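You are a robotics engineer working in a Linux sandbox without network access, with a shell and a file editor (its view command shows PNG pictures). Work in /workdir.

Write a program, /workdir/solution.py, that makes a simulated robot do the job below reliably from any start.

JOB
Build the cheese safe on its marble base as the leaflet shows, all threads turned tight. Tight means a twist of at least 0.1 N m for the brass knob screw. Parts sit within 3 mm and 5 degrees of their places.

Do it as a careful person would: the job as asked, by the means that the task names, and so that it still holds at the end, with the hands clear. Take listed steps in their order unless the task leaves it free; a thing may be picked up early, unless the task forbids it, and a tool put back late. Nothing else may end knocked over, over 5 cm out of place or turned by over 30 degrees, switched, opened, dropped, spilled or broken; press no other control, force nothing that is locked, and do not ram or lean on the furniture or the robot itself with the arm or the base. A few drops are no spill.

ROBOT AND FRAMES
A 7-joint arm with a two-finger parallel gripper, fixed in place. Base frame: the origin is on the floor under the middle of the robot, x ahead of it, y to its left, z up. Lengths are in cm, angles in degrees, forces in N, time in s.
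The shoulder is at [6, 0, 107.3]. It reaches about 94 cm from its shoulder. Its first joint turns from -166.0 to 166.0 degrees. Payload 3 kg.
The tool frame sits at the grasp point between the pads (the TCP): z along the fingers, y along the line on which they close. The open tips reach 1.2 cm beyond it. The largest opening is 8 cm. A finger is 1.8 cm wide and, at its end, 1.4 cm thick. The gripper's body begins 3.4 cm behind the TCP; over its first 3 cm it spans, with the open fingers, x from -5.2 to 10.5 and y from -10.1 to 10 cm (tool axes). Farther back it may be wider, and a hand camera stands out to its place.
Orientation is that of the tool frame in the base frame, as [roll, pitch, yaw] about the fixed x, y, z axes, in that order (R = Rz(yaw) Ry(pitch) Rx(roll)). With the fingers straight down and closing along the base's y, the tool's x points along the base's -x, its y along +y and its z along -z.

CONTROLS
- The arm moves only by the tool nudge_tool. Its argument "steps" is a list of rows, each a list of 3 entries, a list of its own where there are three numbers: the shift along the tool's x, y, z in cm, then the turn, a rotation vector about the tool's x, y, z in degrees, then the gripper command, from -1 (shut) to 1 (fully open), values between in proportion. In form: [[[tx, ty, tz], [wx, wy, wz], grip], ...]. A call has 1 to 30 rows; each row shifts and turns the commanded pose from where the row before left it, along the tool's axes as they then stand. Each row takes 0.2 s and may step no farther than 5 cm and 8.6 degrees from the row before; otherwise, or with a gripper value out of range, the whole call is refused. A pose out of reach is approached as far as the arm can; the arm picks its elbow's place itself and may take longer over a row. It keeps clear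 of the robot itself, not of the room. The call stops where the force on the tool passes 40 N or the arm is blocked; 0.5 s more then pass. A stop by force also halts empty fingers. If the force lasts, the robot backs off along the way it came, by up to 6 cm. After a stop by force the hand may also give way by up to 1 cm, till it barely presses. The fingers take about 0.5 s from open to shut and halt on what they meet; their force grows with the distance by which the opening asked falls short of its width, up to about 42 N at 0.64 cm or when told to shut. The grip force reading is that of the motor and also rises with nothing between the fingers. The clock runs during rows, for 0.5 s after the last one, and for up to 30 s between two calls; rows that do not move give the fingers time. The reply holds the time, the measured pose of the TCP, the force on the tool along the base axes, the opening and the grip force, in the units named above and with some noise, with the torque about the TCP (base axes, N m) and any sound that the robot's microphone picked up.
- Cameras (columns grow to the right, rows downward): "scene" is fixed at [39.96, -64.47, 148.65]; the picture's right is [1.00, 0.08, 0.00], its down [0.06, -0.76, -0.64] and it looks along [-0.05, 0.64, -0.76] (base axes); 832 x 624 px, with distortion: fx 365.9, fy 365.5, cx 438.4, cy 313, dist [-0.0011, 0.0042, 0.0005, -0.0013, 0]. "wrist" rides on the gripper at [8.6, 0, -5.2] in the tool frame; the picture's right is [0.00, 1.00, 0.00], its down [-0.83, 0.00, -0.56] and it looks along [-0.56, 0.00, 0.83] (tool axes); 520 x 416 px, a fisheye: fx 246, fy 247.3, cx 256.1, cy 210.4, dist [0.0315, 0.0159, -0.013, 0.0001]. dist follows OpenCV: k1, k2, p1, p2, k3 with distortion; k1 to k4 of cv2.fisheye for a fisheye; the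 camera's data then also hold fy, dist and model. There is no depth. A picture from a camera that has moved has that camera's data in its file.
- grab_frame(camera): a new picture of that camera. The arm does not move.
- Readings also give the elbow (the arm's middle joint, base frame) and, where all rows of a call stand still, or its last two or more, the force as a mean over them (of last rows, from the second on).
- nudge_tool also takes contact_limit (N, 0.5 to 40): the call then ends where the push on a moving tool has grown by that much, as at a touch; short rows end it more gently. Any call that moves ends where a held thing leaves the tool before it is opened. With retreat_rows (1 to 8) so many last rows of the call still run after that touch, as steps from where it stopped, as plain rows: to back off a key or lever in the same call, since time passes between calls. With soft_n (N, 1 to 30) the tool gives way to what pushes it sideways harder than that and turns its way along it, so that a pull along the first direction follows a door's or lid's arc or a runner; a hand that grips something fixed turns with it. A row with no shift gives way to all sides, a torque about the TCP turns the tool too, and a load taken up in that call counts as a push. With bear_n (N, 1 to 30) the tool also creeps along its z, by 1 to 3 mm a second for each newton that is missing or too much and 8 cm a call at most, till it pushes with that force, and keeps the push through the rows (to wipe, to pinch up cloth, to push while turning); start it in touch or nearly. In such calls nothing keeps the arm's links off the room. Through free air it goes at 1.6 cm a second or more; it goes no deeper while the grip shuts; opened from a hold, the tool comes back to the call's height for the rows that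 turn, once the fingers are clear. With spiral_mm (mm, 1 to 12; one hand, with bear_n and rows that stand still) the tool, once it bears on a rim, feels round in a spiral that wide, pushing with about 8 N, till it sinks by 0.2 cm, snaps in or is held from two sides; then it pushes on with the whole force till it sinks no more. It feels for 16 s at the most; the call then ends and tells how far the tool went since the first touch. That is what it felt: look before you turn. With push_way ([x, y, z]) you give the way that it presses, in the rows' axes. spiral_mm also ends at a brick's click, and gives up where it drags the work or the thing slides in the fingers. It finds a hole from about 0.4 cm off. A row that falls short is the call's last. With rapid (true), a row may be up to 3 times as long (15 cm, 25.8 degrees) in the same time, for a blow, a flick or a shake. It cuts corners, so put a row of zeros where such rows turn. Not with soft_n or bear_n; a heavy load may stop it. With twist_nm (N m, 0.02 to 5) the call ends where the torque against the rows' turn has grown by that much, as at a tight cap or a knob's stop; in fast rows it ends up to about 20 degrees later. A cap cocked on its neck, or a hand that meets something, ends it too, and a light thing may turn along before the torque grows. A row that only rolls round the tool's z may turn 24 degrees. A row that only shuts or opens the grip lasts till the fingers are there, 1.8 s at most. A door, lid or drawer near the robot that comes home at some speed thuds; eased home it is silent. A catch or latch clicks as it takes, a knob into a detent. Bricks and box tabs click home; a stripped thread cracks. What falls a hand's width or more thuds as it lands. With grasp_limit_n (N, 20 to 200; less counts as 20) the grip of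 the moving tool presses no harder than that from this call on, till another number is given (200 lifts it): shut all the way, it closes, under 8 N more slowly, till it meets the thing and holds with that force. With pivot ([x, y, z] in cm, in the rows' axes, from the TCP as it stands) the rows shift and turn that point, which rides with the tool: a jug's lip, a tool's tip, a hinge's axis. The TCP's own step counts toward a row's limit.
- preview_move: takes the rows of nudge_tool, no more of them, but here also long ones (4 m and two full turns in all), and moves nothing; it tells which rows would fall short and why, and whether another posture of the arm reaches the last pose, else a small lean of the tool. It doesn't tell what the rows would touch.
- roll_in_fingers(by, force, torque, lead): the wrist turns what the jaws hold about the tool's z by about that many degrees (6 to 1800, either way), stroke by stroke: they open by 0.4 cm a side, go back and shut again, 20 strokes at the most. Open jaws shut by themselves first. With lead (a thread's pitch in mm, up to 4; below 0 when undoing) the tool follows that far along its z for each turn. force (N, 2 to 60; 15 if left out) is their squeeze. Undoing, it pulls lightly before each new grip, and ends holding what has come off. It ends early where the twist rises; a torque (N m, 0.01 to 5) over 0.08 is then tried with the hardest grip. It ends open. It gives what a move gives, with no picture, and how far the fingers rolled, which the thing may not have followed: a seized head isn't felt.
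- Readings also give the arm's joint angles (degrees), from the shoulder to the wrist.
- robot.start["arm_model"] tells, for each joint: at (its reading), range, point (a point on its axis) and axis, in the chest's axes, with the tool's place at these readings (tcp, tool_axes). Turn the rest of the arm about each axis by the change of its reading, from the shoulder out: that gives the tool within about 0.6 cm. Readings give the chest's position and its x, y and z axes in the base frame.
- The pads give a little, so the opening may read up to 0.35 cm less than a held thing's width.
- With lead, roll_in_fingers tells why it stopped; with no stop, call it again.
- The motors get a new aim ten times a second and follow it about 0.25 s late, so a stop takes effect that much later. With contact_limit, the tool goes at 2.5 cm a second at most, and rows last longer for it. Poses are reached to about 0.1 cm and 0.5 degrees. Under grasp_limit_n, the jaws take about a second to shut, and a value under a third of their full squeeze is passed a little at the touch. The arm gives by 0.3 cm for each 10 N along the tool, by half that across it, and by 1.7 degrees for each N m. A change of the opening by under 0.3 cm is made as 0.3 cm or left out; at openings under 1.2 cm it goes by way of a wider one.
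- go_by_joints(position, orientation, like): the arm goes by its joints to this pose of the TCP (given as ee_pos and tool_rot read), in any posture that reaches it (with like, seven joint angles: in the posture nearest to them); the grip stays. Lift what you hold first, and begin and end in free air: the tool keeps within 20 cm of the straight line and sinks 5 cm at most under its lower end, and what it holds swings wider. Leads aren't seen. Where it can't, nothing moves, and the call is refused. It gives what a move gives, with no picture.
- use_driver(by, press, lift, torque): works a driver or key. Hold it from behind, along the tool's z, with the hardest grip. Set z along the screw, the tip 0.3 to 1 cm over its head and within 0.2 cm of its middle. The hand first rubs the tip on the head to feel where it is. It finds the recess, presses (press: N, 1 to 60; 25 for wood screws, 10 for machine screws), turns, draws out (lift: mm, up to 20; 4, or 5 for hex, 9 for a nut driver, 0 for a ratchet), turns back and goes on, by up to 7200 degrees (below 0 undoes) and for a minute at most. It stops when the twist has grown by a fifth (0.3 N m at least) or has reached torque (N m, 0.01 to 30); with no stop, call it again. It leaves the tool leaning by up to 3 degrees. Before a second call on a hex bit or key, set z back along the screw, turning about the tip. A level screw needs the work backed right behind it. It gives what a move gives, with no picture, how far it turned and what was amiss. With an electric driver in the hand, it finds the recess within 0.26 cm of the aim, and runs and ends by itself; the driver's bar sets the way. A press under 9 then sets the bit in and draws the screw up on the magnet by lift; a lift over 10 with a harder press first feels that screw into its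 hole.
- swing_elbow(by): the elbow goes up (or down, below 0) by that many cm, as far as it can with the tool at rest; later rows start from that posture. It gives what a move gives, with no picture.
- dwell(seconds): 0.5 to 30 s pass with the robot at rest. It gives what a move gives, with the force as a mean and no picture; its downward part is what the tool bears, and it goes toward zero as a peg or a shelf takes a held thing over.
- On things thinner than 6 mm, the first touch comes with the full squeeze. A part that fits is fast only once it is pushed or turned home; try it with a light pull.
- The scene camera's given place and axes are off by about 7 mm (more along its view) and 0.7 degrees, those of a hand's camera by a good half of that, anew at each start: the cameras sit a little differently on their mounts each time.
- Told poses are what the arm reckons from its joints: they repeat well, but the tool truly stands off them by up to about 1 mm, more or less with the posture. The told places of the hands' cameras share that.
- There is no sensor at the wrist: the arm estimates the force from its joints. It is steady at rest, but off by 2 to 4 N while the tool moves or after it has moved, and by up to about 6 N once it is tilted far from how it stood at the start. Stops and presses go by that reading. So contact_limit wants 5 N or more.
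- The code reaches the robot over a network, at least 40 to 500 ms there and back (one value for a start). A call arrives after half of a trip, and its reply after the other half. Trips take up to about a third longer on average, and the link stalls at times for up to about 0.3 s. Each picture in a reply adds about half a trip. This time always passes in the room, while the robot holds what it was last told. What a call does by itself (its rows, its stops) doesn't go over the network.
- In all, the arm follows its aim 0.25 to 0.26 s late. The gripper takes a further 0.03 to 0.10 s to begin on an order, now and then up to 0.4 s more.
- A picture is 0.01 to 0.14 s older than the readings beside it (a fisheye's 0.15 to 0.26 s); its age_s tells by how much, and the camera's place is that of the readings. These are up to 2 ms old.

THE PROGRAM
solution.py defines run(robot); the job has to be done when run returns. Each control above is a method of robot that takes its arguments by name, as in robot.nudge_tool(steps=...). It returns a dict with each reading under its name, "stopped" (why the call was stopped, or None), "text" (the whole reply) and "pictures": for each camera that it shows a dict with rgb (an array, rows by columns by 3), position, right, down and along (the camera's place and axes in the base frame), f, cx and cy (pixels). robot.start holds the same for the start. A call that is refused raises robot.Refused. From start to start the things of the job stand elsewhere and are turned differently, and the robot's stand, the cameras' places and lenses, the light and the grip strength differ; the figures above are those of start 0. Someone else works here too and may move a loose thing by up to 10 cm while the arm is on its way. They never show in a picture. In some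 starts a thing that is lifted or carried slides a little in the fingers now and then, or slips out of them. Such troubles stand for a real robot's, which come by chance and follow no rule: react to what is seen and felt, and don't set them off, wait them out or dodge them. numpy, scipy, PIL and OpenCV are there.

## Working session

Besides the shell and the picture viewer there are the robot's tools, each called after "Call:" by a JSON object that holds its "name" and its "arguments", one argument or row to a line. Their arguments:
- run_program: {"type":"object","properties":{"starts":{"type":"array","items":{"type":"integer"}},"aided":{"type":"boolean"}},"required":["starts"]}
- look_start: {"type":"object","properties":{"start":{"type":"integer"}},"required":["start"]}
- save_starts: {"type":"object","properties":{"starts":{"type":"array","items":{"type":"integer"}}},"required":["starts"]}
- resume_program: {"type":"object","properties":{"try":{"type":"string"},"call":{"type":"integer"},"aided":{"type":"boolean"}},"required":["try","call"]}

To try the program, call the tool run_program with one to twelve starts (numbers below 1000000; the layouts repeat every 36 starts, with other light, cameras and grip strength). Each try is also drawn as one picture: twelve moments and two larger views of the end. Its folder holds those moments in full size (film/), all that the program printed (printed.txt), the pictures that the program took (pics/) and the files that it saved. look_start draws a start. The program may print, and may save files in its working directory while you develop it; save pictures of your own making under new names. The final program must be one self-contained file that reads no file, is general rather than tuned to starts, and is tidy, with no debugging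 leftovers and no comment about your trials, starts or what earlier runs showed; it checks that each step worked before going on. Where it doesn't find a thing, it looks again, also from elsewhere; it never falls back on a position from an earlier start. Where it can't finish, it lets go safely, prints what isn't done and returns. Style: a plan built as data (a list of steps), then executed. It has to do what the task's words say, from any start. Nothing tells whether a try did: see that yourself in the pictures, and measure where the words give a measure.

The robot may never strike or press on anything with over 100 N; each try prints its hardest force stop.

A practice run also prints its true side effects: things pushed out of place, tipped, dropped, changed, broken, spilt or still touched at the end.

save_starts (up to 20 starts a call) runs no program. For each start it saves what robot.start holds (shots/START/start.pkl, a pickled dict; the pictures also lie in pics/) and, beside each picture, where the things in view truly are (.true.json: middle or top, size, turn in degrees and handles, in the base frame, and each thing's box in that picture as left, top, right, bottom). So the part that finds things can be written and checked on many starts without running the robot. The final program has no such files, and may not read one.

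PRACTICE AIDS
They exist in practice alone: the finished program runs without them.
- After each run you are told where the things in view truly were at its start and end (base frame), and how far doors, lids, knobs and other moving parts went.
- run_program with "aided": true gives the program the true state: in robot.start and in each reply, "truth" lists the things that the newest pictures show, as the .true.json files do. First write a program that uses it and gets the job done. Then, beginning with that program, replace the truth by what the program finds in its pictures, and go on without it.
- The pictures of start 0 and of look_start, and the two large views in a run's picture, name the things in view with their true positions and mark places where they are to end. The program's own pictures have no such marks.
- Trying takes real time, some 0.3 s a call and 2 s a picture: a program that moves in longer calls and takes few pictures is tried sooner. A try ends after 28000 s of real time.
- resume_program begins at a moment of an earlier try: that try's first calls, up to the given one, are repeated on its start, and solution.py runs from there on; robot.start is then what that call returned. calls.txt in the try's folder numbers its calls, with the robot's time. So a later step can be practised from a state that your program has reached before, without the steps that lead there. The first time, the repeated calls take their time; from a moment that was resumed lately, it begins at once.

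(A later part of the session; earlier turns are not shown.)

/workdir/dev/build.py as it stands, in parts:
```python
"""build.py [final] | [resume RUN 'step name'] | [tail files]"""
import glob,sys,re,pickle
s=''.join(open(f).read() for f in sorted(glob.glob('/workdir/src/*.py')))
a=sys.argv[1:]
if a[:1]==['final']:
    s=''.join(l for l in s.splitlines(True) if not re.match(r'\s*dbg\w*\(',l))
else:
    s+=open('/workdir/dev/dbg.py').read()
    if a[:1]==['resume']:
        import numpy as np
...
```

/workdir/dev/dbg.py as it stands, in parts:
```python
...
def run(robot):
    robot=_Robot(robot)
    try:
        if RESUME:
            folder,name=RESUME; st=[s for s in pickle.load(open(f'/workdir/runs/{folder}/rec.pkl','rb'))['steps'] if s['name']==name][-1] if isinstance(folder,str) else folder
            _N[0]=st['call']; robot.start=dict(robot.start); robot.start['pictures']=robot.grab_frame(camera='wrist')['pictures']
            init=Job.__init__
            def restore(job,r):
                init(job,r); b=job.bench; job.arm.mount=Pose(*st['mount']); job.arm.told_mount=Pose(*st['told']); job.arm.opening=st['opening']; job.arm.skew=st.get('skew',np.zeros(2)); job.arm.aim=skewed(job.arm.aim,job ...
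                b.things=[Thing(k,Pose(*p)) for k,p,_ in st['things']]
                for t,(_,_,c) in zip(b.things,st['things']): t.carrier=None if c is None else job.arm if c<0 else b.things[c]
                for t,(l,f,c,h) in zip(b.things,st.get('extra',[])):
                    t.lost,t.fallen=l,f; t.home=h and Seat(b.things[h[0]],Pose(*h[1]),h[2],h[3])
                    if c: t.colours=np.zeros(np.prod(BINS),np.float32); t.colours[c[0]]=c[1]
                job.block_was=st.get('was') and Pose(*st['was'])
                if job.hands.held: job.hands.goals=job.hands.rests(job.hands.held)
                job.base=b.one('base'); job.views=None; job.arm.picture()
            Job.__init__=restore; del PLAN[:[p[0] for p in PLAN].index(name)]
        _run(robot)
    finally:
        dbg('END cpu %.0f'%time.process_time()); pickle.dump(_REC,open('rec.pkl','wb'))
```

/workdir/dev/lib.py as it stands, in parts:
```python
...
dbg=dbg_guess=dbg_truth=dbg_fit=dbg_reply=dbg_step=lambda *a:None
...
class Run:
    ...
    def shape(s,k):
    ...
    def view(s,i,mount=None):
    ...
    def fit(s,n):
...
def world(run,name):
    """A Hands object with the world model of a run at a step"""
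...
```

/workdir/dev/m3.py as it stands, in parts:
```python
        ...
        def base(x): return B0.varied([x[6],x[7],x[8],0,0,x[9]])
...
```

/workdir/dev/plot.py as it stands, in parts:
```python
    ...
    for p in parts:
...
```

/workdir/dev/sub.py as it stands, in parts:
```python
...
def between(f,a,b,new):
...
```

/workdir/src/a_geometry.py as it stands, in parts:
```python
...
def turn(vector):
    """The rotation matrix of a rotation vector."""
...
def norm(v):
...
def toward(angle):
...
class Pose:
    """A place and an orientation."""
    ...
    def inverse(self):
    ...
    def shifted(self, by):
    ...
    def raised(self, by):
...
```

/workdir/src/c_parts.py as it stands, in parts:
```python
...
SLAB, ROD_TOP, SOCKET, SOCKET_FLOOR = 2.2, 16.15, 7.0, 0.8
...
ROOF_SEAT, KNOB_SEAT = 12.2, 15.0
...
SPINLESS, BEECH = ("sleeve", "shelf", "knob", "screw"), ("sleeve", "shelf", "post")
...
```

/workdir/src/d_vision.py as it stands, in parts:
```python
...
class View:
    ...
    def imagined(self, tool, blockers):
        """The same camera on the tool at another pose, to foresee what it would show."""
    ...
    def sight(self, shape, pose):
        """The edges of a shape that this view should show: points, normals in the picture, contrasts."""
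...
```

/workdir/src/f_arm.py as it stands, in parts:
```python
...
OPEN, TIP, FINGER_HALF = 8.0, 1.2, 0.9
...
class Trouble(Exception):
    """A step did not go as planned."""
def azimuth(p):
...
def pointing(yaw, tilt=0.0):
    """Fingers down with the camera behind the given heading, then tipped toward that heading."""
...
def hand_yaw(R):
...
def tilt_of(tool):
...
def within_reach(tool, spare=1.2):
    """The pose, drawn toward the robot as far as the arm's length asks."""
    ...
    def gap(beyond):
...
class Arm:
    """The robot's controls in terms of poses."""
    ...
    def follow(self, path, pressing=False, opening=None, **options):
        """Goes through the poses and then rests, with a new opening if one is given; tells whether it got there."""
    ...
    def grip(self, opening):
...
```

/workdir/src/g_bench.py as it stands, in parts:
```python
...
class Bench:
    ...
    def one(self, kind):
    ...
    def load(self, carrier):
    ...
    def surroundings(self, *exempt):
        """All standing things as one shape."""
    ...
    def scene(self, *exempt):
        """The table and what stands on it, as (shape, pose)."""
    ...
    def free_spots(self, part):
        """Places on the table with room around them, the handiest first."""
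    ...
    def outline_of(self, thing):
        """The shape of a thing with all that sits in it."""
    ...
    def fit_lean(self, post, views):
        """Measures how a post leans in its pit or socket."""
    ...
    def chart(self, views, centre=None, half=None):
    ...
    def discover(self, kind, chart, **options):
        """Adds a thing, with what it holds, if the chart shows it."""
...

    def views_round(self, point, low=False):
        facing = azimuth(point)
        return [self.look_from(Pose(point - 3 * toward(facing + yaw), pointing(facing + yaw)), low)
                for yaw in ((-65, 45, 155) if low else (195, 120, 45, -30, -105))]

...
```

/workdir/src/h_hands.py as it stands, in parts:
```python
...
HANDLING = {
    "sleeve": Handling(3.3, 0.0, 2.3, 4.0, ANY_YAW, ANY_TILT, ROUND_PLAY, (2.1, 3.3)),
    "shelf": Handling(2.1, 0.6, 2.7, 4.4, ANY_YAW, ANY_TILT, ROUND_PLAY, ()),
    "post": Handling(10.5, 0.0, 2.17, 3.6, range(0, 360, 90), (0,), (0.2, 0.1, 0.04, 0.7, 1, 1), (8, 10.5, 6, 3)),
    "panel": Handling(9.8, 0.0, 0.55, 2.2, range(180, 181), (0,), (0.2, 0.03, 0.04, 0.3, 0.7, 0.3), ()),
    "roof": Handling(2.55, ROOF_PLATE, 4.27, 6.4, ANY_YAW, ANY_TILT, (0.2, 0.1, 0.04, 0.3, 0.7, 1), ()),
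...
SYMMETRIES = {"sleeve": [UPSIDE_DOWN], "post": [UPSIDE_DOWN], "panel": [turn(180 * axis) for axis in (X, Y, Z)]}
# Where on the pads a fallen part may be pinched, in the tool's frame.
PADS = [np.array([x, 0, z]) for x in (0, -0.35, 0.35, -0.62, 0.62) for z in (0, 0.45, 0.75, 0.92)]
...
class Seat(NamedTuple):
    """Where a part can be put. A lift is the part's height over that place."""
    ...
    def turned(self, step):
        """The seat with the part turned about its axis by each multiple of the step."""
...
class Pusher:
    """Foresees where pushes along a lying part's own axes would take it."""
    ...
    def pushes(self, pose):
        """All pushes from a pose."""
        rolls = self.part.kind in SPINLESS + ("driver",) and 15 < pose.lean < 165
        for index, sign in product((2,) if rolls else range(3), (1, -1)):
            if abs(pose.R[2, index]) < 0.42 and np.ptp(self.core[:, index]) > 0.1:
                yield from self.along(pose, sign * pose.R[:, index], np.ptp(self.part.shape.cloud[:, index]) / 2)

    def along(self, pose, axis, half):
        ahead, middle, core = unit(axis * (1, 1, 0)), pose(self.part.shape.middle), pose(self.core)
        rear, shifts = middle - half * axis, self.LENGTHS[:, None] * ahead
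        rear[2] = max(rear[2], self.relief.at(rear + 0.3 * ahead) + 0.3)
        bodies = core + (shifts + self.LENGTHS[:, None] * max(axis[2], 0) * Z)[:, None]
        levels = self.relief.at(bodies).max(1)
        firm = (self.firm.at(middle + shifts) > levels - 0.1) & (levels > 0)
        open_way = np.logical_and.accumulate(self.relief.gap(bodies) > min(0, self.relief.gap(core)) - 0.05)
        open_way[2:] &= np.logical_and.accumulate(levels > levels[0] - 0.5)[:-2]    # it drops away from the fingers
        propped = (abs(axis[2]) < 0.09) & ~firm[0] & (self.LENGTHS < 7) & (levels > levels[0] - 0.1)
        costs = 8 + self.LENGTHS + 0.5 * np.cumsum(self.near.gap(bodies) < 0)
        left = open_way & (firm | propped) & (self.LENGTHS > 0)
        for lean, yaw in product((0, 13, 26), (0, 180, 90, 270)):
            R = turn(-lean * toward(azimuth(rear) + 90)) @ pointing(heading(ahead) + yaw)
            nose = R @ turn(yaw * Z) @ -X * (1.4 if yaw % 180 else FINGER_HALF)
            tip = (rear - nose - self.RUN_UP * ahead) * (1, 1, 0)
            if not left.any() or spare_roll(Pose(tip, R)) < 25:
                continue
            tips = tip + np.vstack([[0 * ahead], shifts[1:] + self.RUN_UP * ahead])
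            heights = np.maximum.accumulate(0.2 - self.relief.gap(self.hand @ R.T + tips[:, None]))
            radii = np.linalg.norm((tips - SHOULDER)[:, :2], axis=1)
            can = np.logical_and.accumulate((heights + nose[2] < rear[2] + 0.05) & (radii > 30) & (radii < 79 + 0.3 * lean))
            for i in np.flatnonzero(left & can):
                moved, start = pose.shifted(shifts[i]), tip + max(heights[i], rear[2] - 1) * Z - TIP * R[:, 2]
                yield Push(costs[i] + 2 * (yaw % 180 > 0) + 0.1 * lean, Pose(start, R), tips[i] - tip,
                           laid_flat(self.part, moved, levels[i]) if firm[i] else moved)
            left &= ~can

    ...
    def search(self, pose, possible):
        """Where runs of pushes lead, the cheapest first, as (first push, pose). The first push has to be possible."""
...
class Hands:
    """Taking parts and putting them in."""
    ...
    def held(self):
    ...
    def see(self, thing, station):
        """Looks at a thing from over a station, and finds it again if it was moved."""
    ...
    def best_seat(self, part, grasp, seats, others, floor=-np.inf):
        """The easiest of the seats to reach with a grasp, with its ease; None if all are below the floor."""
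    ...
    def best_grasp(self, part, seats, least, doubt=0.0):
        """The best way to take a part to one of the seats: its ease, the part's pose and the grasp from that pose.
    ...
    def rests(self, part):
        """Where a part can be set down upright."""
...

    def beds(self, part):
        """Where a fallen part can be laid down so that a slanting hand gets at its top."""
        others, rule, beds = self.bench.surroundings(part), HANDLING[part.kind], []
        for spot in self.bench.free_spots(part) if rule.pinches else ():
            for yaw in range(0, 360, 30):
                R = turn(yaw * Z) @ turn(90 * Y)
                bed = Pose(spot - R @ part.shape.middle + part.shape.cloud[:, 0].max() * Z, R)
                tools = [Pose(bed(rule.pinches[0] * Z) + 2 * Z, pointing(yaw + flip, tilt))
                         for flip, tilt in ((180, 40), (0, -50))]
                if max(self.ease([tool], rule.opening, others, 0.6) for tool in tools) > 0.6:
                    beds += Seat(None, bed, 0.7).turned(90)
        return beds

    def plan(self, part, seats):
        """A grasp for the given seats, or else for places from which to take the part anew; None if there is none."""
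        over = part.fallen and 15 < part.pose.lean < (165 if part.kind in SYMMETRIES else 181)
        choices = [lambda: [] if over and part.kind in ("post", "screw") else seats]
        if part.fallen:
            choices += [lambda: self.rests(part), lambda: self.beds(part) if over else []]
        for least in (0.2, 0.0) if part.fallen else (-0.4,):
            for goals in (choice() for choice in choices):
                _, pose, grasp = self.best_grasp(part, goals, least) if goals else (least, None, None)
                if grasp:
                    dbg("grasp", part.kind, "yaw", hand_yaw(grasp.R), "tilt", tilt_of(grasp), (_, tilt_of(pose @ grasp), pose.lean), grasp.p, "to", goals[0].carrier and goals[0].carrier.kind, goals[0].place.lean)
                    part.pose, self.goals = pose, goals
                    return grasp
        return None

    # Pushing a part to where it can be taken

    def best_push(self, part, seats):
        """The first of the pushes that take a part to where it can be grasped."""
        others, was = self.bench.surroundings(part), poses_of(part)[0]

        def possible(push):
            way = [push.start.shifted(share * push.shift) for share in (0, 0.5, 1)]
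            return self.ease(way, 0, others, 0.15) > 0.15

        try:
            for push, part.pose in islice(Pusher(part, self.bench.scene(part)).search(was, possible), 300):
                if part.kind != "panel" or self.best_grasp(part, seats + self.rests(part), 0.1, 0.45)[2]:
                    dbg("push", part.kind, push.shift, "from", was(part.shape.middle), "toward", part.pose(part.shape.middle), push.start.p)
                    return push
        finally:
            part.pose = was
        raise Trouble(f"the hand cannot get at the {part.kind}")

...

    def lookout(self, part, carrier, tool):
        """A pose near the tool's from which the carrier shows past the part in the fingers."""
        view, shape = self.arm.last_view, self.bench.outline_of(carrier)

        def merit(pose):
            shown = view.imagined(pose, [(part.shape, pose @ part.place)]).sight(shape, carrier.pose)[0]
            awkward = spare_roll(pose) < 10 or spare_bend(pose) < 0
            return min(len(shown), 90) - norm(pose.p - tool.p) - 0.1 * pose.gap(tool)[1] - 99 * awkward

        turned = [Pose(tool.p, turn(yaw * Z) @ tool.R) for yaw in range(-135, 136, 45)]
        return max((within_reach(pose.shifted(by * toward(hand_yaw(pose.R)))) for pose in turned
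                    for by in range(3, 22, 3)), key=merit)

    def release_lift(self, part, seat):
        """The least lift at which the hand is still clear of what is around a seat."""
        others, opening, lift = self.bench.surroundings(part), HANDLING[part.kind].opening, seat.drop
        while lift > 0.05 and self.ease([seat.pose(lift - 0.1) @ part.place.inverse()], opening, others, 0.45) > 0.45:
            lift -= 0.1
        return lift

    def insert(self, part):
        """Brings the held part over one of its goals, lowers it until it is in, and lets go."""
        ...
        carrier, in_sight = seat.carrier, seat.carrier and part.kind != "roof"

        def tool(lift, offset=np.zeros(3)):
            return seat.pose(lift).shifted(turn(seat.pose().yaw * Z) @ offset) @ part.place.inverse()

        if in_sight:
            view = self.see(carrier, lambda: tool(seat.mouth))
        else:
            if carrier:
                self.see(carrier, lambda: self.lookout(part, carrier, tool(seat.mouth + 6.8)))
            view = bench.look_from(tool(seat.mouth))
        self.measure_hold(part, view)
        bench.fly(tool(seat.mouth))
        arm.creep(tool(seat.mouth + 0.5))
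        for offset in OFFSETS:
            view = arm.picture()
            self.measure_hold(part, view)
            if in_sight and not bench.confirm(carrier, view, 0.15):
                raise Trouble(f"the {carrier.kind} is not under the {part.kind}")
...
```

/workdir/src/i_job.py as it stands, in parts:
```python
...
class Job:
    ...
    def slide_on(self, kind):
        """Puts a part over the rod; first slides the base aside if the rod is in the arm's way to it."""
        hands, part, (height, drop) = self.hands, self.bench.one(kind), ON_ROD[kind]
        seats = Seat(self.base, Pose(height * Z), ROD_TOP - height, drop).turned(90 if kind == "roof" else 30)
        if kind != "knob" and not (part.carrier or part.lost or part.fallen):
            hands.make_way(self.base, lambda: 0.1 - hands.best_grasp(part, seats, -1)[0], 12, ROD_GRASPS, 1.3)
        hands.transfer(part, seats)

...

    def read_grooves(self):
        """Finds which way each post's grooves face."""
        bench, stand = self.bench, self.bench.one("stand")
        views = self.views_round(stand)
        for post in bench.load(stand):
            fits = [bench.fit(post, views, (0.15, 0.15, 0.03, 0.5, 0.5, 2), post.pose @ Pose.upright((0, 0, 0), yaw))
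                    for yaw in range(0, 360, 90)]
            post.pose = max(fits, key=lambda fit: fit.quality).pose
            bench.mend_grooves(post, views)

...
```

View /workdir/view/t.png

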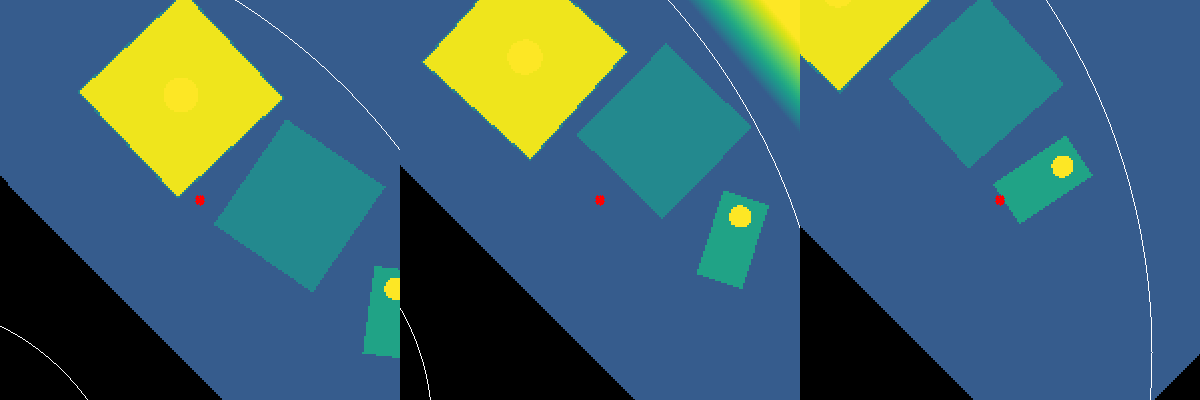

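```bash
cd /workdir; cat > /tmp/ed.py <<'EOF'
import sys; sys.path.insert(0,'dev'); from sub import *
between('h_h','    def beds(self, part):','    def plan(','''    def beds(self, part):
        """Where a fallen part can be laid down, or left to topple, so that a slanting hand gets at its top."""
        others, rule, beds = self.bench.surroundings(part), HANDLING[part.kind], []
        for spot, yaw in product(self.bench.free_spots(part) if rule.pinches else (), range(0, 360, 30)):
            tools = [Pose(spot + 2.5 * Z + 0.4 * rule.pinches[0] * toward(yaw), pointing(yaw + flip, tilt))
                     for flip, tilt in ((180, 38), (0, -45))]
            if max(self.ease([tool], rule.opening, others, 0.6) for tool in tools) > 0.6:
                for lean in (90, TOPPLES[part.kind]) if part.kind in TOPPLES and part.pose.lean > 130 else (90,):
                    R = turn(yaw * Z) @ turn(lean * Y)
                    bed = Pose(spot - R @ part.shape.middle, R)
                    beds += Seat(None, bed.raised(spot[2] - bed(part.shape.cloud)[:, 2].min()), 0.7).turned(90)
        return beds

''')
sub('h_h','''# Where on the pads''','''TOPPLES = {"knob": 112, "screw": 122}       # leans from which a part falls onto its side
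# Where on the pads''')
between('h_h','    def plan(self','    # Pushing a part to where','''    def options(self, part, seats):
        """Where a part could be taken, the best first: the given seats, or places from which to take it anew."""
        over = part.fallen and 15 < part.pose.lean < (165 if part.kind in SYMMETRIES else 181)
        if not (over and part.kind in ("post", "screw")):
            yield seats
        if part.fallen:
            yield self.rests(part)
        if over:
            yield self.beds(part)

    def plan(self, part, seats):
        """A grasp for the best of the options, which become the goals; None if there is none."""
        for least in (0.2, 0.0) if part.fallen else (-0.4,):
            for goals in filter(None, self.options(part, seats)):
                ease, pose, grasp = self.best_grasp(part, goals, least)
                if grasp:
                    dbg("grasp", part.kind, "yaw", hand_yaw(grasp.R), "tilt", tilt_of(grasp), (ease, tilt_of(pose @ grasp), pose.lean), grasp.p, "to", goals[0].carrier and goals[0].carrier.kind, goals[0].place.lean)
                    part.pose, self.goals = pose, goals
                    return grasp
        return None

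''')
between('h_h','        try:\n            for push, part.pose','        finally:','''        try:
            ends, tried = Pusher(part, self.bench.scene(part)).search(was, possible), []
            for push, part.pose in islice(ends, 300):
                if part.kind != "panel" and any(norm(part.pose.p - p) < 1.5 + 0.3 * len(tried) for p in [was.p] + tried):
                    continue
                tried.append(part.pose.p)
                if any(self.best_grasp(part, goals, 0.1, 0.45)[2] for goals in filter(None, self.options(part, seats))):
                    dbg("push", part.kind, push.shift, "from", was(part.shape.middle), "toward", part.pose(part.shape.middle), push.start.p)
                    return push
''')
between('h_h','        rolls = self.part.kind in','    def along(','''        halves, round_ = np.ptp(self.part.shape.cloud, axis=0) / 2, self.part.kind in SPINLESS + ("driver",)
        if round_ and abs(pose.R[2, 2]) > 0.96:
            ways = [(toward(yaw), halves[0]) for yaw in range(0, 360, 30)]
        else:
            ways = [(sign * pose.R[:, index], halves[index]) for index in ((2,) if round_ else range(3))
                    for sign in (1, -1) if abs(pose.R[2, index]) < 0.42 and np.ptp(self.core[:, index]) > 0.1]
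        for axis, half in ways:
            yield from self.along(pose, axis, half)

''')
EOF
python3 /tmp/ed.py; (timeout 500 python3 dev/t_fuzz.py screw 16 1 -v > /tmp/f1 2>&1 & timeout 500 python3 dev/t_fuzz.py knob 16 1 -v > /tmp/f2 2>&1; wait); cat /tmp/f1 /tmp/f2
```

```text
ok   0 052_start13 run the screw [58.7 51.8 87.8] lean 77 r 74 ['t2>bed55', 't10>base'] 3s
ok   0 051_start20 run the screw [44.6 52.9 88.3] lean 180 r 66 ['t65>bed90', 't10>base'] 31s
ok   0 052_start18 run the screw [69.5 24.2 77. ] lean 77 r 68 ['t22>bed55', 't10>base'] 4s
ok   0 051_start20 run the screw [44.4 42.5 74.9] lean 180 r 57 ['t20>bed', 't2>bed90', 't10>base'] 26s
ok   0 052_start14 run the screw [50.8 33.8 77.4] lean 180 r 56 ['t30>bed90', 't10>base'] 34s
ok   0 052_start14 run the screw [59.3 21.6 74.4] lean 77 r 57 ['t17>bed55', 't10>base'] 3s
ok   0 052_start15 run the screw [67.5 34.1 77.1] lean 77 r 70 ['t3>bed75', 't10>base'] 4s
ok   0 052_start15 run the screw [57.  28.4 74.9] lean 180 r 58 ['t15>bed', 't12>bed90', 't10>base'] 46s
ok   0 052_start22 run the screw [49.9 15.2 74.4] lean 77 r 46 ['t2>bed55', 't10>base'] 2s
FAIL 0 052_start16 run the screw [67.  19.  74.8] lean 180 r 64 ['TROUBLE'] 12s
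ok   1 052_start22 run the screw [54.5 12.6 74.4] lean 77 r 50 ['t2>bed55', 't10>base'] 2s
ok   1 052_start15 run the screw [64.2 31.4 77.5] lean 180 r 66 ['t15>bed', 't12>bed90', 't10>base'] 46s
ok   1 052_start15 run the screw [53.5 41.9 87.9] lean 77 r 63 ['t8>bed75', 't10>base'] 3s
ok   1 052_start18 run the screw [54.7 24.7 74.4] lean 77 r 55 ['push5', 't10>bed75', 't10>base'] 14s
ok   1 052_start18 run the screw [52.9 39.  87.8] lean 77 r 61 ['t2>bed75', 't10>base'] 4s
ok   1 052_start16 run the screw [44.  37.6 87.8] lean 77 r 53 ['t7>bed55', 't10>base'] 4s
screw ok 15 of 16 pushes [15  1]
ok   0 025_start2 put on the knob [61.7 51.8 75. ] lean 0 r 76 ['t20>base'] 1s
ok   0 052_start15 put on the knob [54.3 29.7 75.8] lean 90 r 57 ['t20>base'] 4s
ok   0 052_start14 put on the knob [41.4 32.8 77.6] lean 0 r 48 ['t0>base'] 0s
ok   0 052_start16 put on the knob [54.8 10.3 75.7] lean 90 r 50 ['t50>base'] 7s
ok   0 052_start18 put on the knob [68.2 26.6 77.6] lean 180 r 68 ['t15>bed', 't2>bed', 't35>base'] 18s
ok   0 052_start14 put on the knob [33.4 56.6 89. ] lean 90 r 63 ['t30>base'] 3s
ok   0 051_start20 put on the knob [50.2 31.9 75.1] lean 0 r 55 ['t0>base'] 0s
ok   0 052_start18 put on the knob [67.  25.4 78.3] lean 90 r 66 ['t5>bed', 't50>base'] 14s
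ok   0 025_start12 put on the knob [47.8 45.9 89.1] lean 90 r 62 ['push3', 't30>base'] 18s
ok   0 052_start22 put on the knob [49.9 22.4 75. ] lean 0 r 49 ['t10>base'] 1s
ok   0 051_start20 put on the knob [52.9 22.1 75.1] lean 0 r 52 ['t0>base'] 0s
ok   0 025_start12 put on the knob [39.7 46.3 88.5] lean 0 r 57 ['t0>base'] 0s
ok   0 025_start5 put on the knob [48.7 22.4 75. ] lean 0 r 48 ['t0>base'] 0s
ok   0 052_start16 put on the knob [44.5 37.2 88.4] lean 180 r 54 ['t20>bed', 't47>base'] 13s
ok   0 025_start2 put on the knob [63.6 49.3 75.7] lean 90 r 76 ['t10>bed', 't30>base'] 9s
ok   0 025_start4 put on the knob [69.6 38.6 77.6] lean 180 r 74 ['t40>bed', 't47>base'] 39s
knob ok 16 of 16 pushes [15  1]
```

```bash
cd /workdir; cat > dev/force.py <<'EOF'

# forced drops for testing the recovery: FORCE = {kind: [numbers of the carries of that kind that are dropped]}
_follow,_pick=Arm.follow,Hands.pick; _LEFT=[None]; _CARRIES={}; _RNG=[None]
def _pick2(self,part,seats):
    _LEFT[0]=None; grip=self.arm.grip; n=_CARRIES[part.kind]=_CARRIES.get(part.kind,0)+1
    if _RNG[0] is None: _RNG[0]=np.random.default_rng(int(abs(self.arm.mount.p.sum())*1e6)+SEED)
    if n in FORCE.get(part.kind,()):
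        _LEFT[0]=max(.8,_RNG[0].uniform(-.1,1.05)*(norm((seats[0].pose().p-part.pose.p)[:2])+seats[0].pose(seats[0].mouth).p[2]-part.pose.p[2]+6)); dbg('WILL DROP after',_LEFT[0])
    _pick(self,part,seats)
def _follow2(self,path,*a,**k):
    job=_JOB[0]
    if _LEFT[0] is not None and job.hands.held and len(path):
        d=np.cumsum([norm(b.p-a.p) for a,b in zip([self.aim,*path],path)]); n=int((d<_LEFT[0]).sum()); _LEFT[0]-=d[-1]
        if n<len(path):
            _LEFT[0]=None; _follow(self,path[:n+1],False,self.width+.9); dbg('FORCED DROP',job.hands.held.kind,job.hands.held.pose.p); self.follow([],True)
            raise Trouble('it slipped out of the fingers (forced)')
    return _follow(self,path,*a,**k)
Arm.follow,Hands.pick=_follow2,_pick2; SEED=0
EOF
cat > /tmp/a.py <<'EOF'
exec(open('/workdir/dev/lib.py').read())
def dbg(*a): pass
# stand with bare outline + lean fits on recorded views
for run in ('052_start13','052_start14','052_start15','052_start16','052_start18','052_start21','052_start22','051_start20','029_start10','028_start11','029_start29'):
    out=[];lean=[]
    for step in ('set post 1','set post 2','set post 3','set post 4'):
        R,b,h=world(run,step); st=[s for s in R.rec['steps'] if s['name']==step][-1]; I=[i for i,v in enumerate(R.rec['views']) if v['call']>st['call']][:2]; V=[R.view(i) for i in I]; s=b.one('stand'); was=s.pose
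        for v in V:
            f=b.fit(s,[v],(.3,.3,.04,0,0,1)); out.append('%.2f/%d/%.2f'%(f.quality,f.count,norm((f.pose.p-was.p)[:2])))
        p=min(b.load(s),key=lambda p:norm((p.pose.p-V[1].tool.p)[:2])); top=p.pose(10.5*Z); b.fit_lean(p,V); lean.append('%.2f'%norm(p.pose(10.5*Z)-top))
    print(run,*out,'|',*lean)
for run in ('052_start13','052_start15','052_start18','052_start14'):
    R,b,h=world(run,'put on the roof'); roof=b.one('roof'); base=b.one('base'); seats=Seat(base,Pose(ROOF_SEAT*Z),ROD_TOP-ROOF_SEAT,0).turned(90)
    g=h.plan(roof,seats); roof.place,roof.carrier=g.inverse(),b.arm; seat=h.best_seat(roof,g,seats,b.surroundings(roof))[1]; b.arm.last_view=R.view(30)
    tool=seat.pose(seat.mouth+6.8)@g; p=h.lookout(roof,base,tool)
    print(run,tilt_of(g),p.gap(tool),len(b.arm.last_view.imagined(p,[(roof.shape,p@roof.place)]).sight(b.outline_of(base),base.pose)[0]))
EOF
python3 /tmp/a.py
```

```text
052_start13 0.95/78/0.08 0.99/71/0.06 0.98/81/0.02 0.99/78/0.04 1.00/105/0.03 0.98/100/0.04 1.00/103/0.04 1.00/103/0.03 | 0.03 0.01 0.05 0.05
052_start14 0.91/78/0.05 0.93/72/0.02 0.94/95/0.06 0.94/89/0.03 1.00/105/0.02 1.00/99/0.02 1.00/104/0.07 0.98/104/0.05 | 0.03 0.06 0.03 0.03
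052_start15 0.97/79/0.03 0.94/69/0.02 0.95/81/0.06 0.99/80/0.08 0.99/92/0.05 1.00/92/0.05 1.00/104/0.04 0.93/104/0.03 | 0.01 0.03 0.03 0.01
052_start16 0.91/79/0.02 0.93/68/0.03 0.98/95/0.06 1.00/89/0.06 0.99/91/0.00 0.99/92/0.01 1.00/103/0.01 1.00/103/0.01 | 0.01 0.02 0.01 0.00
052_start18 0.94/78/0.02 0.97/66/0.01 0.99/95/0.04 0.98/89/0.04 0.99/91/0.03 0.99/91/0.04 1.00/103/0.05 1.00/103/0.04 | 0.04 0.04 0.03 0.03
052_start21 0.95/77/0.04 0.96/71/0.02 0.98/96/0.01 0.93/90/0.02 0.99/91/0.01 0.98/92/0.03 1.00/104/0.05 0.99/104/0.03 | 0.02 0.05 0.03 0.04
052_start22 0.99/77/0.05 0.94/69/0.04 0.99/95/0.03 0.99/89/0.03 0.99/92/0.08 0.98/92/0.04 1.00/104/0.03 1.00/104/0.01 | 0.02 0.02 0.02 0.04
051_start20 0.91/79/0.05 0.81/69/0.05 0.99/95/0.09 0.96/90/0.09 0.98/105/0.06 0.97/96/0.06 1.00/103/0.07 1.00/103/0.04 | 0.04 0.07 0.09 0.03
029_start10 1.00/78/0.02 0.96/70/0.05 0.99/95/0.08 1.00/89/0.09 0.99/92/0.00 1.00/92/0.02 1.00/104/0.03 1.00/104/0.02 | 0.01 0.03 0.02 0.02Traceback (most recent call last):
  File "/tmp/a.py", line 7, in <module>
    R,b,h=world(run,step); st=[s for s in R.rec['steps'] if s['name']==step][-1]; I=[i for i,v in enumerate(R.rec['views']) if v['call']>st['call']][:2]; V=[R.view(i) for i in I]; s=b.one('stand'); was=s.pose
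          ~~~~~^^^^^^^^^^
  File "<string>", line 67, in world
IndexError: list index out of range
```

```bash
cd /workdir; python3 - <<'EOF'
s=open('/tmp/a.py').read(); i=s.index('# stand with'); j=s.index("for run in ('052_start13','052_start15','052_start18'")
open('/tmp/a.py','w').write(s[:i]+s[j:]+'''
def dbg(*a):
    if a[0]=='find': print('   ',*a)
for run in ('052_start13','052_start17','029_start29','029_start10','051_start20'):
    R,b,h=world(run,'slide the sleeve'); was=b.one('stand').pose; b.things=[b.one('base')]
    b.discover('stand',b.chart([R.view(i) for i in range(13)])); print(run,b.one('stand').pose.gap(was))
''')
EOF
python3 /tmp/a.py; echo "FORCE={'post':[2],'screw':[1]}; TRIES[0]=14" > /tmp/p.py; python3 dev/build.py dev/force.py /tmp/p.py
```

```text
052_start13 14.999999999999998 (2.9999999999999987, 0.0) 0
052_start15 15.000000000000002 (8.999999999999998, 0.0) 10
052_start18 9.999999999999998 (6.000000000000001, 0.0) 18
052_start14 9.999999999999998 (6.0, 0.0) 84
    find stand [(1.35, array([18.14 , 66.639, 73.944]))]
052_start13 (0.059427579228488264, 0.26794347394537404)
    find stand [(1.31, array([18.651, 59.046, 74.059]))]
052_start17 (0.030441742123993056, 0.09905192444818095)
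    find stand [(1.48, array([19.662, 72.23 , 74.014]))]
029_start29 (0.04597705050925674, 0.30265655267513814)
    find stand [(1.43, array([15.49 , 64.334, 74.014]))]
029_start10 (0.022135336218762486, 0.010403939708927933)
    find stand [(1.09, array([10.74 , 71.135, 74.058]))]
051_start20 (0.2501035659464886, 0.5497466507459075)
```

```bash
cd /workdir; python3 - <<'EOF'
import sys; sys.path.insert(0,'dev'); from sub import *
sub('h_h','''        turned = [Pose(tool.p, turn(yaw * Z) @ tool.R) for yaw in range(-135, 136, 45)]
''','''        turned = [Pose(tool.p, turn(yaw * Z) @ R) for yaw in range(-135, 136, 45)
                  for R in (tool.R, pointing(hand_yaw(tool.R)), pointing(hand_yaw(tool.R), -10))]
''')
s=open('/tmp/a.py').read(); s=s[:s.index("def dbg(*a):\n    if")].replace("'052_start14')","'052_start14','052_start16','052_start22','051_start20','025_start12','029_start29','025_start0')").replace("p.gap(tool),","p.gap(tool),tilt_of(p),")
open('/tmp/a.py','w').write(s)
EOF
time python3 /tmp/a.py
```

```text
052_start13 14.999999999999998 (13.688041223799763, 24.999999999999996) 9.999999999999998 21
052_start15 15.000000000000002 (8.999999999999998, 0.0) 15.000000000000002 10
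052_start18 9.999999999999998 (6.000000000000001, 0.0) 10.0 18
052_start14 9.999999999999998 (6.0, 0.0) 9.999999999999998 84
052_start16 0.0 (12.000000000000004, 0.0) 0.0 70
052_start22 0.0 (11.999999999999998, 0.0) 0.0 94
051_start20 15.000000000000002 (5.999999999999995, 0.0) 15.000000000000002 82
025_start12 15.000000000000002 (3.0, 0.0) 15.000000000000002 181
029_start29 45.00000000000001 (2.9999999999999982, 35.00000000000001) 10.0 367
025_start0 0.0 (5.9999999999999964, 0.0) 0.0 166
real	0m23.259s
user	0m23.266s
sys	0m0.136s
```

```bash
cd /workdir; python3 - <<'EOF'
import sys; sys.path.insert(0,'dev'); from sub import *
between('h_h','    def lookout(','    def release_lift','''    def lookout(self, part, carrier, tool):
        """A pose near the tool's from which the carrier would show past the part in the fingers, and how well."""
        view, shape, ahead = self.arm.last_view, self.bench.outline_of(carrier), toward(hand_yaw(tool.R))
        poses = [within_reach(tool.shifted(by * ahead)) for by in range(3, 22, 2)]
        counts = [len(view.imagined(pose, [(part.shape, pose @ part.place)]).sight(shape, carrier.pose)[0])
                  for pose in poses]
        return max(zip(poses, counts), key=lambda entry: min(entry[1], 90) - norm(entry[0].p - tool.p))

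''')
sub('h_h','''            if carrier:
                self.see(carrier, lambda: self.lookout(part, carrier, tool(seat.mouth + 6.8)))
''','''            if carrier and self.lookout(part, carrier, tool(seat.mouth + 6.8))[1] > 60:
                self.see(carrier, lambda: self.lookout(part, carrier, tool(seat.mouth + 6.8))[0])
''')
sub('i_j','''        if kind != "knob" and not''','''        if kind == "roof" and not hands.held:       # in the hand it hides most of the view
            self.views_round(self.base, 45)
        if kind != "knob" and not''')
between('i_j','    def views_round(','    def read_grooves','''    def views_round(self, thing, *yaws):
        self.arm.grip(OPEN)
        return [self.hands.see(thing, lambda: Pose(thing.pose.p, pointing(azimuth(thing.pose.p) + yaw)))
                for yaw in yaws or (-35, 55, 145)]

''')
EOF
python3 dev/build.py dev/force.py /tmp/p.py
```

```text
(no output)
```

Call:
{"name": "run_program", "arguments": {
  "starts": [18,21],
  "aided": true
}}

```text
start 18: the program ran to its end; ended at 1317 s after 511 calls; force stops 0; side effects: none; picture: runs/053_start18/film.png
truly, at the start (base frame, cm): marble base middle [51.4, 43.0, 82.1], turned -44.0 degrees; beech spacer sleeve middle [48.5, 20.7, 76.1], turned -142.0 degrees; round cheese shelf middle [30.8, 50.2, 75.1], turned 37.0 degrees; grooved post middle [16.1, 61.6, 80.8], turned -30.0 degrees; grooved post middle [21.3, 58.6, 80.8], turned -30.0 degrees; grooved post middle [24.3, 63.8, 80.8], turned -30.0 degrees; grooved post middle [19.1, 66.8, 80.8], turned -30.0 degrees; gauze panel middle [64.8, 27.5, 79.7], turned -36.0 degrees; gauze panel middle [67.1, 30.7, 79.7], turned -36.0 degrees; gauze panel middle [69.5,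 33.9, 79.7], turned -36.0 degrees; gauze panel middle [71.9, 37.2, 79.7], turned -36.0 degrees; green safe roof middle [40.7, 71.4, 75.4], turned -52.0 degrees; white china knob middle [81.7, 21.5, 75.0], turned -25.0 degrees; cross screwdriver middle [69.5, 12.8, 84.8], turned -136.0 degrees; screwdriver holder middle [67.7, 10.7, 76.2], turned -41.0 degrees
truly, at the end (base frame, cm): marble base middle [51.4, 43.0, 82.1], turned -44.0 degrees; grooved post middle [41.6, 42.8, 80.8], turned -44.0 degrees; grooved post middle [51.4, 52.9, 80.8], turned -134.0 degrees; grooved post middle [51.6, 33.1, 80.8], turned 45.0 degrees; grooved post middle [61.4, 43.1, 80.8], turned 136.0 degrees; gauze panel middle [46.5, 47.9, 81.1], turned 46.0 degrees; gauze panel middle [46.6, 38.0, 81.1], turned -44.0 degrees; gauze panel middle [56.4, 38.1, 81.1], turned 45.0 degrees; gauze panel middle [56.4, 48.0, 81.1], turned -44.0 degrees; green safe roof middle [51.4, 43.1, 87.6], turned -44.0 degrees; white china knob middle [51.4, 43.0, 90.0], turned -100.0 degrees; brass knob screw middle [56.2, 28.3, 74.8], turned 47.0 degrees; cross screwdriver middle [69.5, 12.8, 84.8], turned -136.0 degrees; panel holder middle [68.3, 32.3, 75.3], turned -36.0 degrees; screwdriver holder middle [67.7, 10.7, 76.2], turned -41.0 degrees; leaflet middle [76.8, 59.2, 87.3], turned -41.0 degrees
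set post 2: it slipped out of the fingers (forced)
run the screw into the knob: it slipped out of the fingers (forced)
run the screw into the knob: the fingers did not meet what the screw rests on
run the screw into the knob: the fingers did not meet what the screw rests on
run the screw into the knob: the fingers did not meet what the screw rests on
run the screw into the knob: the fingers did not meet what the screw rests on
run the screw into the knob: the fingers did not meet what the screw rests on
run the screw into the knob: the fingers did not meet what the screw rests on
run the screw into the knob: the fingers did not meet what the screw rests on
Not done: run the screw into the knob; tighten the screw; put the screwdriver back; push its block back.

start 21: the program ran to its end; ended at 3285 s after 1179 calls; force stops 0; side effects: none; picture: runs/053_start21/film.png
truly, at the start (base frame, cm): marble base middle [39.8, 40.4, 82.1], turned -50.0 degrees; beech spacer sleeve middle [54.3, 62.1, 76.1], turned -2.0 degrees; round cheese shelf middle [10.8, 68.4, 75.1], turned -62.0 degrees; grooved post middle [16.5, 52.4, 80.8], turned -56.0 degrees; grooved post middle [19.8, 47.4, 80.8], turned -56.0 degrees; grooved post middle [24.8, 50.7, 80.8], turned -56.0 degrees; grooved post middle [21.5, 55.7, 80.8], turned -56.0 degrees; gauze panel middle [53.6, 25.9, 79.7], turned -55.0 degrees; gauze panel middle [56.8, 28.2, 79.7], turned -55.0 degrees; gauze panel middle [60.1, 30.4, 79.7], turned -55.0 degrees; gauze panel middle [63.4, 32.7, 79.7], turned -55.0 degrees; green safe roof middle [33.7, 64.4, 75.4], turned -49.0 degrees; white china knob middle [45.4, 22.3, 75.0], turned -145.0 degrees; brass knob screw middle [73.9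, 18.8, 78.0], turned -26.0 degrees; post holder middle [20.6, 51.5, 75.1], turned -56.0 degrees
truly, at the end (base frame, cm): 
set post 2: it slipped out of the fingers (forced)
put on the knob: it slipped out of the fingers
put on the knob: the knob did not get to its place
put on the knob: the knob did not get to its place
put on the knob: it slipped out of the fingers
put on the knob: the knob was not found again
put on the knob: the knob did not get to its place
put on the knob: the knob did not get to its place
put on the knob: it slipped out of the fingers
Not done: put on the knob; bring the screwdriver within reach; run the screw into the knob; tighten the screw; put the screwdriver back; push its block back.
```

```bash
cd /workdir; awk '/STEP put on the knob/,0' runs/053_start21/trace.txt | grep -v "view\|fallen knob" | grep -v "^  \. " | cut -c1-170 | head -50; echo; awk '/STEP put on the knob/,0' runs/053_start21/trace.txt | grep -B3 -A3 "^spiral" | cut -c1-330 | head -24
```

```text
STEP put on the knob call 347 cpu 135
grasp knob yaw 80.0 tilt 0.0 (1.0, 0.0, 0.0) [0.  0.  1.6] to base 0.0
   fit 360  knob [94] q0.67 n101 [-0.04  0.   -0.    0.    0.    0.  ] | [45.43 22.26 74.03] 0.0 T [ 0.03 -0.04  0.03] 145 tilt 0
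   fit 361  knob [95] q0.80 n101 [-0.05  0.03  0.    0.    0.    0.  ] | [45.38 22.29 74.03] 0.0 T [-0.02 -0.01  0.03] 145 tilt 0
width knob 3.24
MOVED knob [45.3 22.3 75. ] -> [37.1 22.5 75. ] calls 356 357
TROUBLE put on the knob it slipped out of the fingers
elbow 5.17
TRACE knob [45.09 23.25 74.33]
TRUTH knob [([37.1, 22.5, 75.0], -43.0, 180)]
guess knob (0.56, 0.7) 376 [37.16 22.49 75.05] 178.94 (0.53, 0.7, 0.36, 0.5, 0.67)
guess knob (0.26, 0.34) 383 [57.04  1.82 75.57] 95.67 (0.3, 0.24, 0.25, 0.33, 0.34)
guess knob (0.26, 0.3) 411 [53.58  4.71 75.06] 179.8 (0.28, 0.3, 0.27, 0.25, 0.25)
guess knob (0.25, 0.41) 429 [48.75 10.09 75.65] 94.14 (0.25, 0.22, 0.41, 0.19, 0.13)
guess knob (0.57, 0.69) 393 [37.16 22.46 75.02] 178.93 (0.51, 0.69, 0.29, 0.45, 0.45, 0.67)
TRUTH knob [([37.1, 22.5, 75.0], -43.0, 180)]
grasp knob yaw 180.0 tilt 160.0 (0.99, 20.93, 178.93) [-0.26  0.    0.2 ] to None 90.0
width knob 3.32
   fit 416 held knob [106] q0.61 n67 [ 0.01  0.   -0.03  0.39  0.66 -0.  ] | [68.71  1.21 79.16] -29.74 T [ 0.   -0.03 -0.01] 90 tilt 111
   fit 417 held knob [107] q0.66 n67 [-0.    0.01 -0.02  0.39  0.66  0.  ] | [68.74  1.23 77.41] -29.62 T [ 0.04  0.   -0.06] 90 tilt 112
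down knob [0. 0. 0.] 0.0 -0.03
guess knob (0.54, 0.69) 243 [65.44  2.37 75.03] 179.79 (0.55, 0.69, 0.3, 0.47, 0.45, 0.32)
TRUTH knob [([65.4, 2.4, 75.0], -111.0, 180)]
grasp knob yaw 90.0 tilt 160.0 (1.0, 20.18, 179.79) [0.   0.26 0.2 ] to None 90.0
width knob 3.32
   fit 432 held knob [113] q0.72 n65 [ 0.01  0.   -0.03  0.    0.42  0.  ] | [60.21  8.4  79.04] -89.84 T [-0.02 -0.01 -0.03] 11 tilt 112
   fit 433 held knob [114] q0.72 n67 [-0.    0.01 -0.01  0.    0.32  0.  ] | [60.22  8.4  77.41] -89.84 T [-0.01 -0.   -0.06] 11 tilt 113
down knob [0. 0. 0.] 0.0 -0.04
guess knob (0.52, 0.67) 243 [56.85  8.7  75.01] 179.56 (0.51, 0.67, 0.36, 0.37, 0.41, 0.47)
TRUTH knob [([56.8, 8.7, 75.0], -119.0, 180)]
grasp knob yaw -90.0 tilt 160.0 (0.99, 19.62, 179.56) [-0.   -0.26  0.2 ] to None 90.0
width knob 3.32
   fit 448 held knob [120] q0.69 n64 [ 0.   -0.    0.   -0.29 -0.51  0.  ] | [64.32  7.04 80.91] 60.06 T [0.02 0.   0.02] -165 tilt 113
   fit 449 held knob [121] q0.72 n65 [ 0.    0.02 -0.    0.17  0.28  0.  ] | [64.38  7.08 77.46] 60.0 T [-0.02 -0.06 -0.01] -165 tilt 112
down knob [0. 0. 0.] 0.0 -0.02
elbow 6.7
guess knob (0.52, 0.68) 243 [61.5   8.55 75.02] 179.35 (0.51, 0.68, 0.31, 0.41, 0.67, 0.33)
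TRUTH knob [([61.5, 8.6, 75.0], -150.0, 180)]
grasp knob yaw 180.0 tilt 160.0 (0.99, 20.33, 179.35) [-0.26  0.    0.2 ] to None 90.0
width knob 3.27
   fit 464 held knob [127] q0.73 n63 [ 0.03 -0.01 -0.02  0.29  0.5   0.  ] | [68.86  1.18 79.23] -29.25 T [0.05 0.04 0.06] 140 tilt 112
   fit 465 held knob [128] q0.81 n64 [-0.01  0.01  0.02  0.59  1.01  0.  ] | [68.84  1.19 77.45] -30.29 T [0.03 0.06 0.1 ] 140 tilt 112
down knob [0. 0. 0.] 0.0 -0.03
guess knob (0.54, 0.7) 245 [66.23  3.09 75.03] 179.15 (0.48, 0.7, 0.33, 0.42, 0.44, 0.38)
TRUTH knob [([66.2, 3.1, 75.0], 154.0, 180)]
grasp knob yaw -0.0 tilt 160.0 (1.0, 19.15, 179.15) [0.26 0.   0.2 ] to None 90.0
width knob 3.24
   fit 480 held knob [134] q0.73 n62 [-0.01  0.01  0.02  0.01 -0.43 -0.  ] | [60.3   8.43 79.27] 179.31 T [-0.02  0.03 -0.01] 33 tilt 113
   fit 481 held knob [135] q0.76 n62 [-0.    0.    0.    0.01  0.42  0.  ] | [60.3   8.37 77.41] -179.67 T [-0.03 -0.03  0.04] 34 tilt 113
down knob [0. 0. 0.] 0.0 -0.08
```

```bash
cd /workdir; awk '/STEP run the screw/,0' runs/053_start18/trace.txt | grep -v "view\|fallen screw" | grep -v "^  \. " | cut -c1-170 | head -32;  awk '/STEP set post 2/,/STEP set post 3/' runs/053_start18/trace.txt | grep  "FORCED\|TRUTH\|guess\|grasp\|grooves" | cut -c1-170; awk '/STEP set post 2/,/STEP set post 3/' runs/053_start21/trace.txt | grep  "FORCED\|TRUTH\|guess\|grasp\|grooves" | cut -c1-170; grep -h spiral runs/053_start18/trace.txt
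```

```text
STEP run the screw into the knob call 360 cpu 142
WILL DROP after 58.03
grasp screw yaw -50.0 tilt 10.0 (0.38, 10.0, 0.0) [0.   0.   2.76] to base 0.0
   fit 361  block [107] q0.76 n120 [-0.08 -0.   -0.    0.    0.    0.05] | [67.65 10.67 74.01] -41.46 T [-0.05 -0.03  0.06] -0 tilt 0
   fit 362  block [108] q0.83 n98 [ 0.04 -0.03 -0.06  0.    0.   -0.04] | [67.69 10.64 73.96] -41.5 T [-0.01 -0.06  0.01] -0 tilt 0
width screw 0.9
FORCED DROP screw [56.42 27.87 86.82]
TROUBLE run the screw into the knob it slipped out of the fingers (forced)
TRACE screw [56.42 27.87 74.32]
TRUTH screw []
guess screw (0.73, 0.83) 231 [56.2  28.24 74.76] 0.39 (0.83, 0.41, 0.81, 0.38, 0.69)
guess screw (0.38, 0.46) 231 [62.15 40.38 87.98] 36.18 (0.33, 0.34, 0.15, 0.46, -0.06)
guess screw (0.27, 0.6) 39 [50.44 41.33 87.65] 23.85 (0.0, -0.4, -0.1, 0.43, 0.6)
guess screw (0.25, 0.69) 58 [62.27 45.   76.96] 179.77 (0.69, 0.81, 0.7, 0.77, 0.65)
guess screw (0.6, 0.82) 191 [56.2  28.27 74.86] 0.17 (0.82, 0.49, 0.81, 0.79, 0.4, 0.77)
TRUTH screw [([56.2, 28.3, 74.8], 47.0, 0)]
   fit 441  rack [122] q1.00 n156 [-0.06 -0.02 -0.03  0.    0.   -0.04] | [68.3  32.28 73.99] 144.01 T [ 0.   -0.02 -0.01] -180 tilt 0
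grasp screw yaw -130.0 tilt 10.0 (0.18, 9.99, 0.17) [0.   0.   2.36] to base 0.0
TROUBLE run the screw into the knob the fingers did not meet what the screw rests on
grasp screw yaw -130.0 tilt 10.0 (0.18, 9.99, 0.17) [0.   0.   2.36] to base 0.0
TROUBLE run the screw into the knob the fingers did not meet what the screw rests on
grasp screw yaw -130.0 tilt 10.0 (0.18, 9.99, 0.17) [0.   0.   2.36] to base 0.0
TROUBLE run the screw into the knob the fingers did not meet what the screw rests on
grasp screw yaw -130.0 tilt 10.0 (0.18, 9.99, 0.17) [0.   0.   2.36] to base 0.0
TROUBLE run the screw into the knob the fingers did not meet what the screw rests on
grasp screw yaw -130.0 tilt 10.0 (0.18, 9.99, 0.17) [0.   0.   2.36] to base 0.0
TROUBLE run the screw into the knob the fingers did not meet what the screw rests on
grasp screw yaw -130.0 tilt 10.0 (0.18, 9.99, 0.17) [0.   0.   2.36] to base 0.0
TROUBLE run the screw into the knob the fingers did not meet what the screw rests on
grasp screw yaw -130.0 tilt 10.0 (0.18, 9.99, 0.17) [0.   0.   2.36] to base 0.0
TROUBLE run the screw into the knob the fingers did not meet what the screw rests on
STEP take the hand away call 510 cpu 198
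grasp post yaw 90.0 tilt 0.0 (1.0, 0.74, 0.74) [ 0.   0.  10.5] to base 0.0
FORCED DROP post [26.73 53.79 76.98]
TRUTH post [([26.5, 53.8, 80.0], -36.0, 0)]
guess post (0.23, 0.89) 760 [26.48 53.74 79.97] 0.09 (0.89, 0.27, 0.43, 0.37)
guess post (0.23, 0.89) 760 [26.48 53.74 79.97] 0.09 (0.89, 0.34, 0.45, 0.45)
guess post (0.19, 0.38) 378 [23.48 64.34 85.6 ] 92.67 (0.22, 0.37, 0.38, 0.36)
guess post (0.18, 0.35) 357 [23.34 64.39 85.18] 94.77 (0.33, 0.38, 0.35, 0.36)
guess post (0.24, 0.84) 758 [26.48 53.73 79.97] 0.16 (0.84, 0.27, 0.83, 0.83, 0.84)
guess post (0.2, 0.81) 676 [26.48 53.73 79.97] 179.86 (0.42, 0.38, 0.81, 0.0)
TRUTH post [([26.5, 53.8, 80.0], -36.0, 0)]
grooves 0
grasp post yaw 90.0 tilt 0.0 (1.0, 0.16, 0.16) [ 0.   0.  10.5] to base 0.0
grasp post yaw 180.0 tilt 0.0 (0.99, 0.04, 0.04) [ 0.   0.  10.5] to base 0.0
FORCED DROP post [19.26 46.47 79.2 ]
TRUTH post [([19.2, 46.4, 82.2], -54.0, 0)]
guess post (0.21, 0.45) 621 [23.15 49.36 86.91] 88.62 (0.38, 0.43, 0.45, 0.43)
guess post (0.2, 0.85) 720 [19.26 46.38 82.21] 0.24 (0.85, 0.42, 0.45, 0.43)
guess post (0.19, 0.47) 581 [36.97 39.91 80.51] 99.43 (0.45, 0.42, 0.47, 0.41)
guess post (0.18, 0.45) 653 [22.44 50.29 81.35] 144.24 (0.4, 0.42, 0.43, 0.45)
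guess post (0.21, 0.89) 714 [19.22 46.4  82.2 ] 0.08 (0.52, 0.48, 0.89, 0.42, 0.89)
guess post (0.21, 0.68) 694 [19.3 46.4 82.2] 0.48 (0.68, 0.4, 0.29, -0.14)
TRUTH post [([19.2, 46.4, 82.2], -54.0, 0)]
grooves 0
grasp post yaw 90.0 tilt 0.0 (1.0, 0.08, 0.08) [ 0.   0.  10.5] to base 0.0
```

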